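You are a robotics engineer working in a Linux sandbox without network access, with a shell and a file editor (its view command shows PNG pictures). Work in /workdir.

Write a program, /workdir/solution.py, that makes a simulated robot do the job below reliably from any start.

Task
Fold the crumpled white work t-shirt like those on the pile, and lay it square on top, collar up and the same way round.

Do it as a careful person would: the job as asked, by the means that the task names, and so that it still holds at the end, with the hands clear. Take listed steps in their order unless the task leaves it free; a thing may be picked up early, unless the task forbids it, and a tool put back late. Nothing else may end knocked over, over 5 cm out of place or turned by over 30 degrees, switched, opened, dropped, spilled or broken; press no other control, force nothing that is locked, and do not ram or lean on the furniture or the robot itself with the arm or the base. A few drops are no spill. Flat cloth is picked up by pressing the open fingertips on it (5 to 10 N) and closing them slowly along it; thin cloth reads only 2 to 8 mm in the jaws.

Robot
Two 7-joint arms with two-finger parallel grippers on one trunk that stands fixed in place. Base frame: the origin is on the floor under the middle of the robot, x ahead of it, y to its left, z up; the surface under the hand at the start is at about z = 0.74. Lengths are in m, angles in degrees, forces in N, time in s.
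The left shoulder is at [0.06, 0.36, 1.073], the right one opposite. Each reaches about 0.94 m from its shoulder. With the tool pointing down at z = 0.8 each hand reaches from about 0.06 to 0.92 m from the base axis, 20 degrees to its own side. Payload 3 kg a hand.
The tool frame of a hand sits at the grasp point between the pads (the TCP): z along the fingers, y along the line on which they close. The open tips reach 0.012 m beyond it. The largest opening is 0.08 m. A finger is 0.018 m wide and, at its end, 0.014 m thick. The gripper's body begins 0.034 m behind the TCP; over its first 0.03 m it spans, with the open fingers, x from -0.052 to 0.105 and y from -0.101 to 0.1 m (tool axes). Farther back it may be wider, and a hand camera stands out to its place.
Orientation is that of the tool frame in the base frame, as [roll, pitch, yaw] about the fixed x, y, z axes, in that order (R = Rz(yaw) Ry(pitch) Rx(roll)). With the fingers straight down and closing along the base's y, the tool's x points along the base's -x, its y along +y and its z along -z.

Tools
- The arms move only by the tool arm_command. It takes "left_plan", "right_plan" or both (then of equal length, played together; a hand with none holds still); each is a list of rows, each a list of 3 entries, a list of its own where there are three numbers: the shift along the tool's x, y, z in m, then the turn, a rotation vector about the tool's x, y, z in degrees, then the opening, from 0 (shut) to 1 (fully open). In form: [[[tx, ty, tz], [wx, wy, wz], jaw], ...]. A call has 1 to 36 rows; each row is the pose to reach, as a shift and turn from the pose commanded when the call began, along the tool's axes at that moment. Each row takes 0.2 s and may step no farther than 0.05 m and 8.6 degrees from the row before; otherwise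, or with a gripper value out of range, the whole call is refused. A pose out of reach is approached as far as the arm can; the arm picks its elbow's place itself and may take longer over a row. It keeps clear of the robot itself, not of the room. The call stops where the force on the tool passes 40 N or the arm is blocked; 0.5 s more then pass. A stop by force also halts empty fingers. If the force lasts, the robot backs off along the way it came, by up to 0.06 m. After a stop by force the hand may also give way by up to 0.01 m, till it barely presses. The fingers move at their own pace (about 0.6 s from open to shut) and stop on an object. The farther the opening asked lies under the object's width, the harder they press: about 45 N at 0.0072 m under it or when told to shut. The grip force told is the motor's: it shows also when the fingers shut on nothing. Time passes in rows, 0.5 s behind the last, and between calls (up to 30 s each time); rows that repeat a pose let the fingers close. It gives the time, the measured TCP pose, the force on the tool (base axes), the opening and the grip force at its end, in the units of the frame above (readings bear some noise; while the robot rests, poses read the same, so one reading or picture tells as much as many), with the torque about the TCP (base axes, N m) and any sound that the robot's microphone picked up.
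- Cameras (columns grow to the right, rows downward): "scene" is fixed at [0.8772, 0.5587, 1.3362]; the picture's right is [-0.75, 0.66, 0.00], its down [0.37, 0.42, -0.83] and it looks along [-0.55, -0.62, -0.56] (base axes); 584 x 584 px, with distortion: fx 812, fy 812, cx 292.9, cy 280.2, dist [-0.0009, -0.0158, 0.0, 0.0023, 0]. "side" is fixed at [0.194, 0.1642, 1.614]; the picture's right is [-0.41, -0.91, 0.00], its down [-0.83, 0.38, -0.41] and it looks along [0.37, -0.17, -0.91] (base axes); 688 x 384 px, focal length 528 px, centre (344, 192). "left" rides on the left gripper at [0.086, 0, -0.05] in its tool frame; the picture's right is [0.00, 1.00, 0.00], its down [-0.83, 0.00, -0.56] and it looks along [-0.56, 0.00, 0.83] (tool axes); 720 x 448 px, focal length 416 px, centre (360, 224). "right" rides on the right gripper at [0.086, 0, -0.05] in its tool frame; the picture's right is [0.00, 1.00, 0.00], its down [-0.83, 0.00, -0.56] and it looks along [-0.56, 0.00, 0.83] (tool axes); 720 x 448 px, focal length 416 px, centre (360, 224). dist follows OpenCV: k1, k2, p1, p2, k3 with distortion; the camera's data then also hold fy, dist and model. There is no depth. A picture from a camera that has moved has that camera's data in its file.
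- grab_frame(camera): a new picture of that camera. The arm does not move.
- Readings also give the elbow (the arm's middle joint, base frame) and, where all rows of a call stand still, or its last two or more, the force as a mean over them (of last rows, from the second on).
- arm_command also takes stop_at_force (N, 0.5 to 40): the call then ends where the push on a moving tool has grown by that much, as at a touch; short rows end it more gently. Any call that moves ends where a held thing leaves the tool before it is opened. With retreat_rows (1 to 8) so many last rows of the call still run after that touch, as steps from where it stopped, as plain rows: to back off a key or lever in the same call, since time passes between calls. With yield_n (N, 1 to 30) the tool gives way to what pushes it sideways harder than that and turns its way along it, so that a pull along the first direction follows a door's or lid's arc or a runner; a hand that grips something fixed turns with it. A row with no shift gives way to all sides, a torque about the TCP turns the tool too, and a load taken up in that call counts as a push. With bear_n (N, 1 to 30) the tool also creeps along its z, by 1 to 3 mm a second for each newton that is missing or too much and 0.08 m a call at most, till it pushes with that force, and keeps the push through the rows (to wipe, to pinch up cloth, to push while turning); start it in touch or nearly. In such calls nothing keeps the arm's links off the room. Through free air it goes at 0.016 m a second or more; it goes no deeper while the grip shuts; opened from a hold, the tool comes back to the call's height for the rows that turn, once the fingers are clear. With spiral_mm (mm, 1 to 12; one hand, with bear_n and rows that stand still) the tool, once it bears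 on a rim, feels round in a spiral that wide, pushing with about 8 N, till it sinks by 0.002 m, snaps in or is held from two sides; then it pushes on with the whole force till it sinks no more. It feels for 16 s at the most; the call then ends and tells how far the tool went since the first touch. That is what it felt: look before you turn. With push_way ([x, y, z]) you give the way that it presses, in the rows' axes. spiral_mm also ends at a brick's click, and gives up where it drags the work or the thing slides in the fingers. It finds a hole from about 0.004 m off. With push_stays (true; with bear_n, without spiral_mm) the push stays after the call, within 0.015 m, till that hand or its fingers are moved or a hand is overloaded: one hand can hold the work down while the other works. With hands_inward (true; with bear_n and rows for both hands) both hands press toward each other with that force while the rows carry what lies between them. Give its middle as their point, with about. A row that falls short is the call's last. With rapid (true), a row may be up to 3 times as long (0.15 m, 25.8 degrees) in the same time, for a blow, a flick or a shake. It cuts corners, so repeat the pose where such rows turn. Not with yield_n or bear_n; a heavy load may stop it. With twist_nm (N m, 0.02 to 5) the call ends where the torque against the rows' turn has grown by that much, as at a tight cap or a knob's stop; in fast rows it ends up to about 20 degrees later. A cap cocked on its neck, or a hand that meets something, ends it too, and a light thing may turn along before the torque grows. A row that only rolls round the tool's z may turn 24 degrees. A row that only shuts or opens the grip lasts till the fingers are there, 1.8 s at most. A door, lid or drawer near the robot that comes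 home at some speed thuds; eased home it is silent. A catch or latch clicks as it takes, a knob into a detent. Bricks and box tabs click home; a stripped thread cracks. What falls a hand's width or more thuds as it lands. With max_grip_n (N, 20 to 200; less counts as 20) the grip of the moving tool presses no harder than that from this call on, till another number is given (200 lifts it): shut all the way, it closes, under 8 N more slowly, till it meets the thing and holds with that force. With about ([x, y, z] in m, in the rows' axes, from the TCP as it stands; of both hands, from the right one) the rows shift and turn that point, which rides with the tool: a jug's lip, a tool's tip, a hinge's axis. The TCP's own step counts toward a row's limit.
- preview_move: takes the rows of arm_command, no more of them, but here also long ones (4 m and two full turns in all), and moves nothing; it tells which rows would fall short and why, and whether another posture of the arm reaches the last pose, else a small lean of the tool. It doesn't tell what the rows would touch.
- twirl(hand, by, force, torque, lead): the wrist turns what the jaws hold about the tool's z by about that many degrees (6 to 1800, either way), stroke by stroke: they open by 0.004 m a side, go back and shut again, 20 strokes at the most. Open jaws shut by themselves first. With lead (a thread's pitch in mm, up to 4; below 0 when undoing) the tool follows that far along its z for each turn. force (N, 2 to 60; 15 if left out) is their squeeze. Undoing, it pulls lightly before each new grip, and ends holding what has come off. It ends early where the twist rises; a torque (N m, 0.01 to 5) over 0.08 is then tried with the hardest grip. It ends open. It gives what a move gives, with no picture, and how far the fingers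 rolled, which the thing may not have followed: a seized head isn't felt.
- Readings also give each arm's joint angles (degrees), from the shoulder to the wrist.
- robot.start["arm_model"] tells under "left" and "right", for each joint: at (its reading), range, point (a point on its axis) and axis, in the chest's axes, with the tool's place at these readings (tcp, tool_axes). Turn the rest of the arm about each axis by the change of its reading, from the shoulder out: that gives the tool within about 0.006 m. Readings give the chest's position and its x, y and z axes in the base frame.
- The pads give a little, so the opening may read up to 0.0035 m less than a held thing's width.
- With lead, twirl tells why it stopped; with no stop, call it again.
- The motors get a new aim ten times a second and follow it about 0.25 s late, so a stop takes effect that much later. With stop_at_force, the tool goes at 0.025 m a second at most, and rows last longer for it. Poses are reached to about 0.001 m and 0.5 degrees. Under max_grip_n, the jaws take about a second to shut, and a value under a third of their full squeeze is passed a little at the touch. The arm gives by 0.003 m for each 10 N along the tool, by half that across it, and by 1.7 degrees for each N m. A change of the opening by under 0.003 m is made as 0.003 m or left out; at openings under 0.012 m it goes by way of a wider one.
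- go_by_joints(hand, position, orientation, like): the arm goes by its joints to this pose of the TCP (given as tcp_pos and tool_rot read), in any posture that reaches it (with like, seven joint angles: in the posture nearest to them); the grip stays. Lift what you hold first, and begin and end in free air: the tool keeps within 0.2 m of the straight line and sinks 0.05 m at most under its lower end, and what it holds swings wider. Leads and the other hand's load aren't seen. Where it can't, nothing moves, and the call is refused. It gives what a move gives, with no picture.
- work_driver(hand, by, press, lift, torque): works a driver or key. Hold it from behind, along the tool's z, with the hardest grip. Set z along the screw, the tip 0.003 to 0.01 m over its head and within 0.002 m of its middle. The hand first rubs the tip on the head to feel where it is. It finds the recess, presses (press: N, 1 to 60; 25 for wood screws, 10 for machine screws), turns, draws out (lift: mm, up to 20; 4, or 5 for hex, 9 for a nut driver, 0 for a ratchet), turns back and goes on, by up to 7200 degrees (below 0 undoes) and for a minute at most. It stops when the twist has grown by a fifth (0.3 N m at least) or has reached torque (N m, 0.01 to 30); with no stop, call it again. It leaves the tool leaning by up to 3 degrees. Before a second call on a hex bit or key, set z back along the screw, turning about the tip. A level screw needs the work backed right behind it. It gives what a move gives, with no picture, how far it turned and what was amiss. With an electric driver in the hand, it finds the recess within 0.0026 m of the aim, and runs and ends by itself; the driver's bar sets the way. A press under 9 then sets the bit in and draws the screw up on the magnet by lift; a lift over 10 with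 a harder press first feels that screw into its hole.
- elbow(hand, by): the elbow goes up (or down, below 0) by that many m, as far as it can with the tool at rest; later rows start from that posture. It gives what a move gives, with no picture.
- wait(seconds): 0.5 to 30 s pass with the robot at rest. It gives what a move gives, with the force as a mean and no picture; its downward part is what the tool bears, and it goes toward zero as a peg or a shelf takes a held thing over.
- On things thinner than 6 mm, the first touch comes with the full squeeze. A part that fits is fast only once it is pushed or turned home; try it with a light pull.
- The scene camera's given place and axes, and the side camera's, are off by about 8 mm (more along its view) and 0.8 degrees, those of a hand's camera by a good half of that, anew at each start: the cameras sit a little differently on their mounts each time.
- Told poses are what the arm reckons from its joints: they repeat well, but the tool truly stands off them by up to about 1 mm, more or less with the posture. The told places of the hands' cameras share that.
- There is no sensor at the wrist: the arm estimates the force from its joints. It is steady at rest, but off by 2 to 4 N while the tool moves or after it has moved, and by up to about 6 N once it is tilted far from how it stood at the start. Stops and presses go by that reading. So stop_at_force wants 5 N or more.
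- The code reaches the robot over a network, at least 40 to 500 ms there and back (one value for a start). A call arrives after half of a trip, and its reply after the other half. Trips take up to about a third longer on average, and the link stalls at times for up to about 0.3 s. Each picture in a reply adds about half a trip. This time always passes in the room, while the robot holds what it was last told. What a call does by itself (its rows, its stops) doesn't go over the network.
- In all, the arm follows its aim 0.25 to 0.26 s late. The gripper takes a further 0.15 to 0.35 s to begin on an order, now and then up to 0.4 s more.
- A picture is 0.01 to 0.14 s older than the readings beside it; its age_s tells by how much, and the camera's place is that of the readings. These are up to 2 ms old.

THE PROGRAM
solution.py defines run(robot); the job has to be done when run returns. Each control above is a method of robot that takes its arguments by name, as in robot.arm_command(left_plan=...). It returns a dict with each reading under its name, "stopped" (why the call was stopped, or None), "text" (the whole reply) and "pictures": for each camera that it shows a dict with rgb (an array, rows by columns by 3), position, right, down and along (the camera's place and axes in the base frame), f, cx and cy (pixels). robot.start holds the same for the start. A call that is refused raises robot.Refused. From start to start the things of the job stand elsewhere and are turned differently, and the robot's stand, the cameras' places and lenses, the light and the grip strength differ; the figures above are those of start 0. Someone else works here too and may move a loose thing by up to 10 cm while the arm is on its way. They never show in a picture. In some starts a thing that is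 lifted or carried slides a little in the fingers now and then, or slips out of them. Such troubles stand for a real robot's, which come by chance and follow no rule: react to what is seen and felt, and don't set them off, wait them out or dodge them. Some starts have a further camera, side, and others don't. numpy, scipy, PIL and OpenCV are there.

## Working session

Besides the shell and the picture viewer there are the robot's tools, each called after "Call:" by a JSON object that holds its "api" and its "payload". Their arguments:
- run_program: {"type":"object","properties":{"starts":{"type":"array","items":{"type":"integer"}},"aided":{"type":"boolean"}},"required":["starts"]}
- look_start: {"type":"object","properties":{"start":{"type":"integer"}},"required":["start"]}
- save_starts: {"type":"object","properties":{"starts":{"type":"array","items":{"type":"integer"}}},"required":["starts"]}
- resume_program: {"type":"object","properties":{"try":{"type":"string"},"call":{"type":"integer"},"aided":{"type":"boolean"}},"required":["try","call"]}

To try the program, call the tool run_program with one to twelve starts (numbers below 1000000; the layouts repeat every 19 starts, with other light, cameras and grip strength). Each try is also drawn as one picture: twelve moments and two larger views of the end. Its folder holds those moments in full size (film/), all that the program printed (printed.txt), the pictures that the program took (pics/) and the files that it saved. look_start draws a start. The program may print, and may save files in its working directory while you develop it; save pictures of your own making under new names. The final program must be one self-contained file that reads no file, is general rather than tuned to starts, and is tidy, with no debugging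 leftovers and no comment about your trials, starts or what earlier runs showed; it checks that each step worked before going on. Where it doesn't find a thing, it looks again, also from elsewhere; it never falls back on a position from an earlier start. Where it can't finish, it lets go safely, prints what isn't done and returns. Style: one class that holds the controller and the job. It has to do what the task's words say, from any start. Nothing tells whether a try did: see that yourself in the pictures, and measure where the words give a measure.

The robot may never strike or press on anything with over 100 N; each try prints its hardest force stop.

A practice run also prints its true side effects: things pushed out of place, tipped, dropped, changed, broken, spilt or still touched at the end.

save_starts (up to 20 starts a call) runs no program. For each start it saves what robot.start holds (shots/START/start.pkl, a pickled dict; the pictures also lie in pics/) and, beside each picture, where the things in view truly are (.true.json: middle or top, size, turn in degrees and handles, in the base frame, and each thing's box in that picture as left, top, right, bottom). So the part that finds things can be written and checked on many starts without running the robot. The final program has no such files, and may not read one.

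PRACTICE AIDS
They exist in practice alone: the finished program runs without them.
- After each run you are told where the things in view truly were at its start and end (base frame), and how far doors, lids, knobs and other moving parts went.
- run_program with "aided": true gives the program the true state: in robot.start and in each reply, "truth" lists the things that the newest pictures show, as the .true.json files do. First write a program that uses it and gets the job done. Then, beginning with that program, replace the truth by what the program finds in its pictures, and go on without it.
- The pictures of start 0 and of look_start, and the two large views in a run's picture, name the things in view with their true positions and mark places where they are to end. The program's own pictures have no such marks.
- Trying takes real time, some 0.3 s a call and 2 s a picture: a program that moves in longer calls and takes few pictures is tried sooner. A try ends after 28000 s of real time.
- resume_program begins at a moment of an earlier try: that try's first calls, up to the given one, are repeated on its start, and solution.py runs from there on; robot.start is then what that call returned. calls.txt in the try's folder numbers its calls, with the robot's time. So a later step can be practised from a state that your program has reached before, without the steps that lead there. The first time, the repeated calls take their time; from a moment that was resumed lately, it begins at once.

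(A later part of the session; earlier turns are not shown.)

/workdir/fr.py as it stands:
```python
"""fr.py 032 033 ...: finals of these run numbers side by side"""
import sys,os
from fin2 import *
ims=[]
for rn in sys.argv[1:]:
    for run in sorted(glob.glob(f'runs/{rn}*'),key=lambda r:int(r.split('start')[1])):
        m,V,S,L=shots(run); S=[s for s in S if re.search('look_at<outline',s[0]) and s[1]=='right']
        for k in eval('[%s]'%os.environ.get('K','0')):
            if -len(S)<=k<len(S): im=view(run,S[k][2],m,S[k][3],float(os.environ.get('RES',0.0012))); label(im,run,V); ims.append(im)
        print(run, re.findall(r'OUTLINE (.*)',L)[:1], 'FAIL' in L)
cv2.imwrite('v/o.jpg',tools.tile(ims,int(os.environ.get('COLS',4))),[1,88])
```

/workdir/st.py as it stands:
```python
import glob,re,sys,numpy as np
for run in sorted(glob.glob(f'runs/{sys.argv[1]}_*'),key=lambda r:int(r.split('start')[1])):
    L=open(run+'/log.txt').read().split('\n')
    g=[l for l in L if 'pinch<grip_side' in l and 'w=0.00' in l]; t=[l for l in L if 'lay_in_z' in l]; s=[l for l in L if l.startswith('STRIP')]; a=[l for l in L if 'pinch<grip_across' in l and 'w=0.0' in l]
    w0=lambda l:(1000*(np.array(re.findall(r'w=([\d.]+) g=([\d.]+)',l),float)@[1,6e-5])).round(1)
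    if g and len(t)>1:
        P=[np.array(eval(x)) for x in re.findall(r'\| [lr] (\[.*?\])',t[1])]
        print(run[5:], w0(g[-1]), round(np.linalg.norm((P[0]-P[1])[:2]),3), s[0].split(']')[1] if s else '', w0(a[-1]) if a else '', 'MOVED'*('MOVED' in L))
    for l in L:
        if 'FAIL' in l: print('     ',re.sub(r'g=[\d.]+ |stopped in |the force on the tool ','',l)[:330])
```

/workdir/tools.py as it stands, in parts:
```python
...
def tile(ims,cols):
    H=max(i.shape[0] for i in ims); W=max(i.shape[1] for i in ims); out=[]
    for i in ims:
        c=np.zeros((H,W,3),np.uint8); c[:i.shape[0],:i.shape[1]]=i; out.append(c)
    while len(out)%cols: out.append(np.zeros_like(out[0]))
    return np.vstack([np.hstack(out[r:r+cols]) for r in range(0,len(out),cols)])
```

Call:
{"api": "run_program", "payload": {"starts": [484,503,522,286,305,273,274,268,270,276,278,282]}}

```text
start 484: the program ran to its end; ended at 124 s after 48 calls; force stops 0; side effects: none; picture: runs/037_start484/film.png
truly, at the start (base frame, m): white work t-shirt middle [0.695, 0.155, 0.752], its own corners (two of the hem, then the upper outer ends) [[0.432, 0.358, 0.742], [0.467, -0.065, 0.742], [0.841, -0.144, 0.757], [0.81, 0.421, 0.741]], the middle of its top edge [0.849, 0.154, 0.745], 55% lying open; folded white t-shirt middle [0.569, -0.394, 0.769], turned -89.0 degrees; folded white t-shirt middle [0.586, -0.389, 0.749], turned -91.0 degrees
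truly, at the end (base frame, m): white work t-shirt middle [0.557, -0.402, 0.795], its own corners (two of the hem, then the upper outer ends) [[0.685, -0.342, 0.788], [0.68, -0.431, 0.788], [0.673, -0.375, 0.8], [0.629, -0.359, 0.793]], the middle of its top edge [0.736, -0.377, 0.781], 27% lying open
Done: laying the shirt neatly on the pile.
Done: leaving the pile in its place.

start 503: the program ran to its end; ended at 108 s after 48 calls; force stops 0; side effects: none; picture: runs/037_start503/film.png
truly, at the start (base frame, m): white work t-shirt middle [0.695, 0.155, 0.752], its own corners (two of the hem, then the upper outer ends) [[0.432, 0.358, 0.742], [0.467, -0.065, 0.742], [0.841, -0.144, 0.757], [0.81, 0.421, 0.741]], the middle of its top edge [0.849, 0.154, 0.745], 55% lying open; folded white t-shirt middle [0.569, -0.394, 0.769], turned -89.0 degrees; folded white t-shirt middle [0.586, -0.389, 0.749], turned -91.0 degrees
truly, at the end (base frame, m): white work t-shirt middle [0.552, -0.393, 0.793], its own corners (two of the hem, then the upper outer ends) [[0.683, -0.329, 0.786], [0.682, -0.413, 0.782], [0.671, -0.34, 0.795], [0.616, -0.381, 0.784]], the middle of its top edge [0.732, -0.379, 0.782], 27% lying open
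Done: laying the shirt neatly on the pile.
Done: leaving the pile in its place.

start 522: the program ran to its end; ended at 118 s after 48 calls; force stops 1, the hardest at 40 N; side effects: none; picture: runs/037_start522/film.png
truly, at the start (base frame, m): white work t-shirt middle [0.695, 0.155, 0.752], its own corners (two of the hem, then the upper outer ends) [[0.432, 0.358, 0.742], [0.467, -0.065, 0.742], [0.841, -0.144, 0.757], [0.81, 0.421, 0.741]], the middle of its top edge [0.849, 0.154, 0.745], 55% lying open; folded white t-shirt middle [0.569, -0.394, 0.769], turned -89.0 degrees; folded white t-shirt middle [0.586, -0.389, 0.749], turned -91.0 degrees
truly, at the end (base frame, m): white work t-shirt middle [0.555, -0.387, 0.796], its own corners (two of the hem, then the upper outer ends) [[0.655, -0.281, 0.783], [0.694, -0.418, 0.79], [0.655, -0.355, 0.788], [0.627, -0.345, 0.793]], the middle of its top edge [0.733, -0.355, 0.781], 27% lying open
Done: laying the shirt neatly on the pile.
Done: leaving the pile in its place.

start 286: the program ran to its end; ended at 131 s after 50 calls; force stops 0; side effects: none; picture: runs/037_start286/film.png
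truly, at the start (base frame, m): white work t-shirt middle [0.666, 0.025, 0.752], its own corners (two of the hem, then the upper outer ends) [[0.43, 0.259, 0.742], [0.413, -0.166, 0.742], [0.774, -0.291, 0.757], [0.813, 0.275, 0.741]], the middle of its top edge [0.819, 0.006, 0.745], 55% lying open; folded white t-shirt middle [0.569, -0.494, 0.769], turned -89.0 degrees; folded white t-shirt middle [0.586, -0.489, 0.749], turned -91.0 degrees
truly, at the end (base frame, m): white work t-shirt middle [0.562, -0.497, 0.794], its own corners (two of the hem, then the upper outer ends) [[0.709, -0.4, 0.785], [0.685, -0.504, 0.787], [0.67, -0.434, 0.791], [0.638, -0.479, 0.786]], the middle of its top edge [0.738, -0.479, 0.781], 27% lying open
Done: laying the shirt neatly on the pile.
Done: leaving the pile in its place.

start 305: the program ran to its end; ended at 115 s after 51 calls; force stops 0; side effects: none; picture: runs/037_start305/film.png
truly, at the start (base frame, m): white work t-shirt middle [0.666, 0.025, 0.752], its own corners (two of the hem, then the upper outer ends) [[0.43, 0.259, 0.742], [0.413, -0.166, 0.742], [0.774, -0.291, 0.757], [0.813, 0.275, 0.741]], the middle of its top edge [0.819, 0.006, 0.745], 55% lying open; folded white t-shirt middle [0.569, -0.494, 0.769], turned -89.0 degrees; folded white t-shirt middle [0.586, -0.489, 0.749], turned -91.0 degrees
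truly, at the end (base frame, m): white work t-shirt middle [0.562, -0.496, 0.794], its own corners (two of the hem, then the upper outer ends) [[0.69, -0.43, 0.783], [0.688, -0.531, 0.786], [0.685, -0.471, 0.788], [0.622, -0.423, 0.795]], the middle of its top edge [0.739, -0.463, 0.787], 28% lying open
Done: laying the shirt neatly on the pile.
Done: leaving the pile in its place.

start 273: the program ran to its end; ended at 131 s after 48 calls; force stops 0; side effects: none; picture: runs/037_start273/film.png
truly, at the start (base frame, m): white work t-shirt middle [0.649, 0.069, 0.752], its own corners (two of the hem, then the upper outer ends) [[0.398, 0.289, 0.742], [0.407, -0.136, 0.742], [0.776, -0.239, 0.757], [0.78, 0.328, 0.741]], the middle of its top edge [0.802, 0.059, 0.746], 55% lying open; folded white t-shirt middle [0.569, -0.444, 0.769], turned -89.0 degrees; folded white t-shirt middle [0.586, -0.439, 0.749], turned -91.0 degrees
truly, at the end (base frame, m): white work t-shirt middle [0.564, -0.45, 0.793], its own corners (two of the hem, then the upper outer ends) [[0.704, -0.36, 0.784], [0.655, -0.479, 0.787], [0.69, -0.421, 0.78], [0.647, -0.417, 0.784]], the middle of its top edge [0.751, -0.441, 0.781], 29% lying open
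Done: laying the shirt neatly on the pile.
Done: leaving the pile in its place.

start 274: the program ran to its end; ended at 120 s after 48 calls; force stops 0; side effects: none; picture: runs/037_start274/film.png
truly, at the start (base frame, m): white work t-shirt middle [0.659, 0.081, 0.752], its own corners (two of the hem, then the upper outer ends) [[0.405, 0.296, 0.742], [0.422, -0.128, 0.742], [0.792, -0.224, 0.757], [0.785, 0.343, 0.741]], the middle of its top edge [0.812, 0.074, 0.745], 55% lying open; folded white t-shirt middle [0.569, -0.444, 0.769], turned -89.0 degrees; folded white t-shirt middle [0.586, -0.439, 0.749], turned -91.0 degrees
truly, at the end (base frame, m): white work t-shirt middle [0.562, -0.443, 0.794], its own corners (two of the hem, then the upper outer ends) [[0.684, -0.335, 0.789], [0.675, -0.494, 0.784], [0.683, -0.417, 0.781], [0.64, -0.398, 0.792]], the middle of its top edge [0.745, -0.443, 0.781], 28% lying open
Done: laying the shirt neatly on the pile.
Done: leaving the pile in its place.

start 268: the program ran to its end; ended at 122 s after 48 calls; force stops 0; side effects: none; picture: runs/037_start268/film.png
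truly, at the start (base frame, m): white work t-shirt middle [0.604, 0.107, 0.752], its own corners (two of the hem, then the upper outer ends) [[0.34, 0.309, 0.742], [0.377, -0.114, 0.742], [0.75, -0.192, 0.757], [0.718, 0.373, 0.741]], the middle of its top edge [0.758, 0.107, 0.745], 55% lying open; folded white t-shirt middle [0.519, -0.444, 0.769], turned -89.0 degrees; folded white t-shirt middle [0.536, -0.439, 0.749], turned -91.0 degrees
truly, at the end (base frame, m): white work t-shirt middle [0.507, -0.439, 0.795], its own corners (two of the hem, then the upper outer ends) [[0.624, -0.367, 0.782], [0.611, -0.444, 0.797], [0.62, -0.375, 0.801], [0.584, -0.416, 0.787]], the middle of its top edge [0.683, -0.408, 0.781], 26% lying open
Done: laying the shirt neatly on the pile.
Done: leaving the pile in its place.

start 270: the program ran to its end; ended at 116 s after 48 calls; force stops 0; side effects: none; picture: runs/037_start270/film.png
truly, at the start (base frame, m): white work t-shirt middle [0.546, -0.019, 0.752], its own corners (two of the hem, then the upper outer ends) [[0.286, 0.188, 0.742], [0.315, -0.236, 0.742], [0.688, -0.32, 0.757], [0.664, 0.246, 0.741]], the middle of its top edge [0.699, -0.021, 0.745], 55% lying open; folded white t-shirt middle [0.469, -0.544, 0.769], turned -89.0 degrees; folded white t-shirt middle [0.486, -0.539, 0.749], turned -91.0 degrees
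truly, at the end (base frame, m): white work t-shirt middle [0.457, -0.549, 0.795], its own corners (two of the hem, then the upper outer ends) [[0.606, -0.487, 0.789], [0.555, -0.585, 0.783], [0.585, -0.529, 0.787], [0.53, -0.489, 0.795]], the middle of its top edge [0.638, -0.53, 0.781], 29% lying open
Done: laying the shirt neatly on the pile.
Done: leaving the pile in its place.

start 276: the program ran to its end; ended at 119 s after 48 calls; force stops 0; side effects: none; picture: runs/037_start276/film.png
truly, at the start (base frame, m): white work t-shirt middle [0.537, 0.046, 0.752], its own corners (two of the hem, then the upper outer ends) [[0.305, 0.285, 0.742], [0.28, -0.139, 0.742], [0.639, -0.27, 0.757], [0.688, 0.294, 0.741]], the middle of its top edge [0.689, 0.025, 0.745], 55% lying open; folded white t-shirt middle [0.419, -0.494, 0.769], turned -89.0 degrees; folded white t-shirt middle [0.436, -0.489, 0.749], turned -91.0 degrees
truly, at the end (base frame, m): white work t-shirt middle [0.404, -0.502, 0.794], its own corners (two of the hem, then the upper outer ends) [[0.535, -0.423, 0.787], [0.499, -0.526, 0.789], [0.521, -0.476, 0.786], [0.478, -0.418, 0.795]], the middle of its top edge [0.584, -0.483, 0.781], 28% lying open
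Done: laying the shirt neatly on the pile.
Done: leaving the pile in its place.

start 278: the program ran to its end; ended at 123 s after 48 calls; force stops 0; side effects: none; picture: runs/037_start278/film.png
truly, at the start (base frame, m): white work t-shirt middle [0.514, 0.0, 0.752], its own corners (two of the hem, then the upper outer ends) [[0.236, 0.183, 0.742], [0.303, -0.236, 0.742], [0.681, -0.288, 0.757], [0.609, 0.274, 0.741]], the middle of its top edge [0.667, 0.011, 0.745], 55% lying open; folded white t-shirt middle [0.419, -0.544, 0.769], turned -89.0 degrees; folded white t-shirt middle [0.436, -0.539, 0.749], turned -91.0 degrees
truly, at the end (base frame, m): white work t-shirt middle [0.399, -0.554, 0.794], its own corners (two of the hem, then the upper outer ends) [[0.554, -0.488, 0.781], [0.519, -0.573, 0.783], [0.521, -0.501, 0.791], [0.456, -0.503, 0.788]], the middle of its top edge [0.584, -0.537, 0.781], 27% lying open
Done: laying the shirt neatly on the pile.
Done: leaving the pile in its place.

start 282: the program ran to its end; ended at 110 s after 48 calls; force stops 0; side effects: none; picture: runs/037_start282/film.png
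truly, at the start (base frame, m): white work t-shirt middle [0.532, 0.087, 0.752], its own corners (two of the hem, then the upper outer ends) [[0.263, 0.282, 0.742], [0.311, -0.14, 0.742], [0.687, -0.207, 0.757], [0.638, 0.357, 0.741]], the middle of its top edge [0.685, 0.092, 0.745], 55% lying open; folded white t-shirt middle [0.419, -0.444, 0.769], turned -89.0 degrees; folded white t-shirt middle [0.436, -0.439, 0.749], turned -91.0 degrees
truly, at the end (base frame, m): white work t-shirt middle [0.397, -0.454, 0.794], its own corners (two of the hem, then the upper outer ends) [[0.534, -0.423, 0.8], [0.522, -0.482, 0.786], [0.516, -0.399, 0.794], [0.456, -0.401, 0.79]], the middle of its top edge [0.583, -0.43, 0.781], 27% lying open
Done: laying the shirt neatly on the pile.
Done: leaving the pile in its place.
```

```bash
cd /workdir; python st.py 037; python fr.py 037 >/dev/null; cp v/o.jpg v/a.jpg; python fin.py s 037
```

```text
037_start268 [3.8 5.1] 0.633  101.8 0.229 0.69 0.268 0.86 [8.4 7.3] 
037_start270 [4.9 6.3] 0.632  102.4 0.261 0.687 0.273 0.92 [8.8 7.5] 
037_start273 [5.7 6.9] 0.632  101.8 0.27 0.695 0.276 0.92 [7.7 7.9] 
037_start274 [4.6 5.9] 0.632  104.2 0.248 0.685 0.272 0.92 [8.3 7.4] 
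037_start276 [4.1 6.3] 0.633  100.9 0.265 0.697 0.271 0.91 [8.1 7.4] 
037_start278 [3.4 7.9] 0.634  100.6 0.259 0.692 0.276 0.88 [9.1 7.7] 
037_start282 [4.2 6.2] 0.631  101.2 0.261 0.694 0.27 0.92 [9.6 7.3] 
037_start286 [5.9 5.1] 0.635  101.4 0.261 0.701 0.275 0.9 [8.  7.7] 
037_start305 [4.4 6.5] 0.633  101.6 0.259 0.691 0.268 0.92 [8.7 7.2] 
      [71.6] pinch<grip_across FAIL row 8 (left hand): the held thing left the tool; the comman | l [0.6395, 0.3076, 0.7598] F=[-1.3, -1.7, 3.1] w=0.0188 q=[-27, 53, 35, 96, -24, 64, -151] | r [0.5315, 0.2863, 0.7596] F=[0.0, -0.1, 4.4] w=0.0196 q=[59, 65, -5, 68, -24, 32, 64]
037_start484 [3.9 5.9] 0.631  100.0 0.266 0.698 0.278 0.9 [8.7 8. ] 
037_start503 [5.1 5.5] 0.631  101.2 0.258 0.699 0.27 0.91 [ 8.3 10.8] 
037_start522 [3.4 6.4] 0.633  103.2 0.24 0.701 0.263 0.9 [10.4  7.4] 
      [61.4] slide_pile<bring_pile_near FAIL row 11 (right hand): passed its limit | l [0.6193, 0.6012, 1.1401] F=[-0.3, -0.1, 0.7] w=0.0798 q=[-47, 10, 25, 97, -4, 74, -81] | r [0.5766, -0.4464, 0.7561] F=[0.6, 0.9, 0.0] w=0.0802 q=[-1, 32, -7, 130, 12, 19, 71]
```

View /workdir/v/a.jpg

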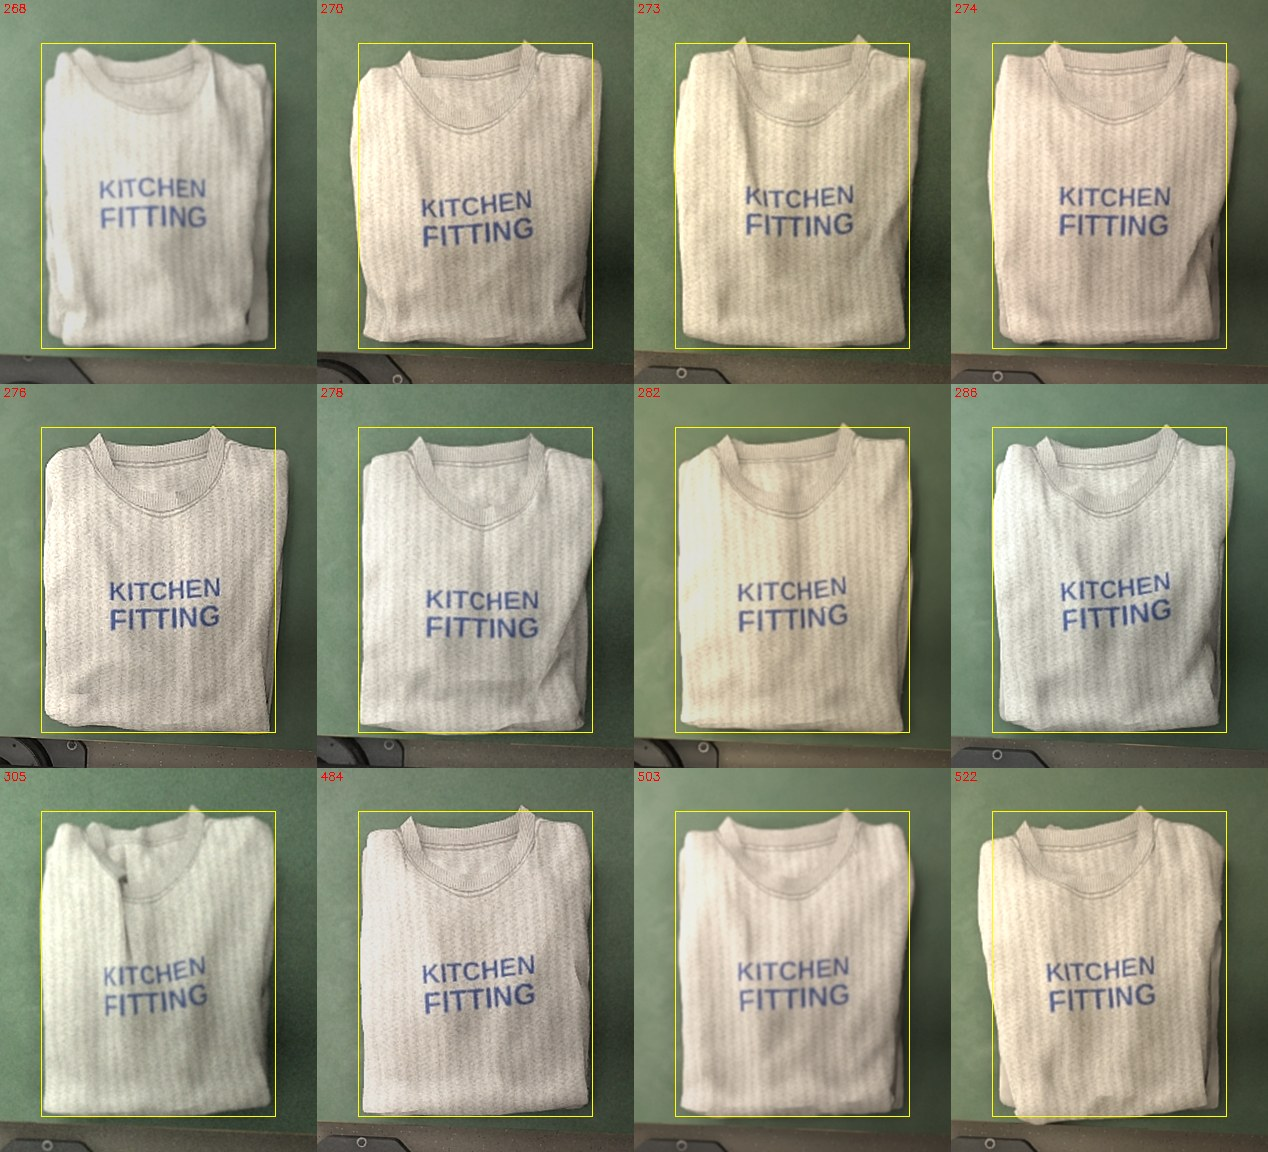

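View /workdir/v/o.jpg

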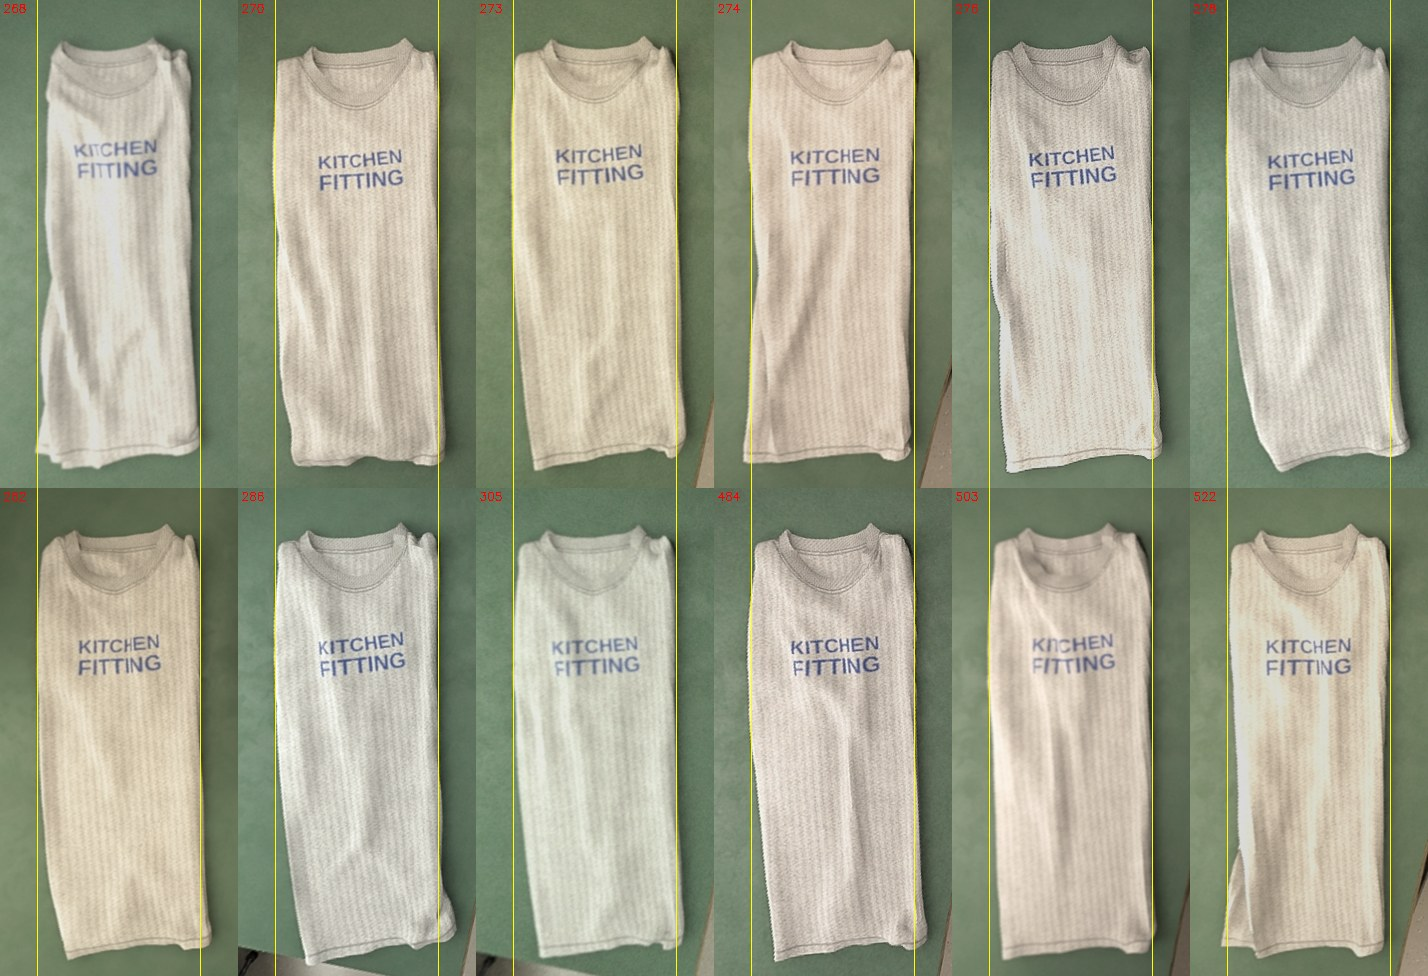

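```bash
cd /workdir && python - <<'E'
import cv2,glob,numpy as np,tools
ims=[]
for r in ('037_start268','037_start522','027_start233'):
    F=sorted(glob.glob(f'runs/{r}/film/*'))[2:7]
    for f in F:
        im=cv2.imread(f); im=cv2.resize(im,None,fx=300/max(im.shape[:2]),fy=300/max(im.shape[:2]),interpolation=cv2.INTER_AREA); c=np.zeros((300,300,3),np.uint8); c[:im.shape[0],:im.shape[1]]=im; cv2.putText(c,r[9:]+' '+f.split('/')[-1],(3,14),0,0.5,(0,0,255)); ims.append(c)
cv2.imwrite('v/o.jpg',tools.tile(ims,5),[1,85])
E
for r in 037_start268 037_start270 037_start522 037_start273; do grep "lay_in_z<" runs/$r/log.txt | sed 's/ g=[0-9.]*//g; s/q=[^|]*//g; s/lay_in_z<fold//' | cut -c1-170; echo; done
```

```text
[31.4]    | l [0.4923, 0.4551, 1.305] F=[0.3, 0.0, -3.4] w=0.0034 | r [0.6091, -0.093, 1.2898] F=[0.0, 1.1, 0.5] w=0.0043 
[35.2]    | l [0.4769, 0.5279, 1.3048] F=[0.7, -1.9, -1.7] w=0.0035 | r [0.6091, -0.0916, 1.2903] F=[1.5, 0.7, -0.8] w=0.0043 
[38.3]    | l [0.4283, 0.5088, 1.3064] F=[-1.0, -0.7, -1.1] w=0.0035 | r [0.5575, -0.1037, 1.2915] F=[0.4, 1.7, -1.6] w=0.0043 
[42.8]    | l [0.3985, 0.5021, 1.3049] F=[0.5, -0.8, -1.1] w=0.0035 | r [0.5302, -0.1092, 1.2881] F=[-0.1, 1.1, -1.3] w=0.0043 
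[49.4]    | l [0.4205, 0.5067, 0.7679] F=[1.4, -0.3, -0.4] w=0.0035 | r [0.5499, -0.1054, 0.7682] F=[3.4, -0.4, 0.6] w=0.0043 

[25.0]    | l [0.4918, 0.4166, 1.3055] F=[-2.0, -2.4, -1.1] w=0.0035 | r [0.6088, -0.1302, 1.2904] F=[-2.1, 2.8, -1.8] w=0.0046 
[28.7]    | l [0.4767, 0.4898, 1.3049] F=[0.6, -5.6, -1.4] w=0.0038 | r [0.6086, -0.1285, 1.2901] F=[-3.1, 6.3, -2.0] w=0.0046 
[31.4]    | l [0.4283, 0.4707, 1.3056] F=[0.7, -3.8, -2.3] w=0.0035 | r [0.5589, -0.1418, 1.2911] F=[-3.2, 2.6, -1.4] w=0.0046 
[35.0]    | l [0.3998, 0.4634, 1.3041] F=[-2.5, -4.3, -0.7] w=0.0035 | r [0.5295, -0.1473, 1.2894] F=[-1.9, 3.6, -1.4] w=0.0046 
[41.4]    | l [0.4217, 0.4678, 0.7689] F=[-0.2, -1.9, 0.2] w=0.0035 | r [0.5505, -0.1426, 0.7683] F=[0.4, 4.0, -0.7] w=0.0046 

[30.8]    | l [0.4931, 0.5051, 1.3054] F=[-0.6, -0.1, -1.1] w=0.003 | r [0.6077, -0.0431, 1.2909] F=[-1.2, 1.4, -0.1] w=0.0046 
[34.5]    | l [0.4774, 0.579, 1.3045] F=[0.5, -5.1, -0.2] w=0.0038 | r [0.6087, -0.0399, 1.2896] F=[-1.8, 4.5, 0.1] w=0.0042 
[37.1]    | l [0.4289, 0.5587, 1.3058] F=[-0.3, -3.4, -0.2] w=0.0038 | r [0.5602, -0.0536, 1.2899] F=[-1.0, 4.1, -0.9] w=0.0042 
[40.8]    | l [0.3996, 0.5531, 1.3043] F=[0.6, -1.0, 0.5] w=0.0038 | r [0.5291, -0.0581, 1.2894] F=[-0.1, 3.1, -1.0] w=0.0042 
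[47.3]    | l [0.4203, 0.5558, 0.768] F=[0.5, -2.5, 0.0] w=0.0038 | r [0.5502, -0.0547, 0.7693] F=[1.4, 4.0, 1.3] w=0.0042 

[28.3]    | l [0.4919, 0.5073, 1.3062] F=[-1.0, -0.1, -0.2] w=0.0032 | r [0.609, -0.04, 1.2888] F=[-1.1, -0.9, -1.0] w=0.004 
[32.1]    | l [0.4764, 0.5809, 1.305] F=[0.8, -5.0, 0.9] w=0.0034 | r [0.6078, -0.0374, 1.2904] F=[-2.4, 4.6, -0.5] w=0.004 
[34.8]    | l [0.4289, 0.561, 1.3051] F=[2.0, -2.3, 0.1] w=0.0032 | r [0.5595, -0.051, 1.2906] F=[-2.0, 1.1, 0.6] w=0.004 
[38.6]    | l [0.3998, 0.5541, 1.3047] F=[0.5, -2.8, -0.9] w=0.0032 | r [0.5294, -0.0566, 1.2885] F=[-2.0, 4.1, -0.7] w=0.004 
[45.3]    | l [0.4215, 0.5595, 0.7682] F=[0.4, -3.0, -0.1] w=0.0032 | r [0.55, -0.052, 0.7689] F=[-1.8, 2.8, -0.2] w=0.004 
```

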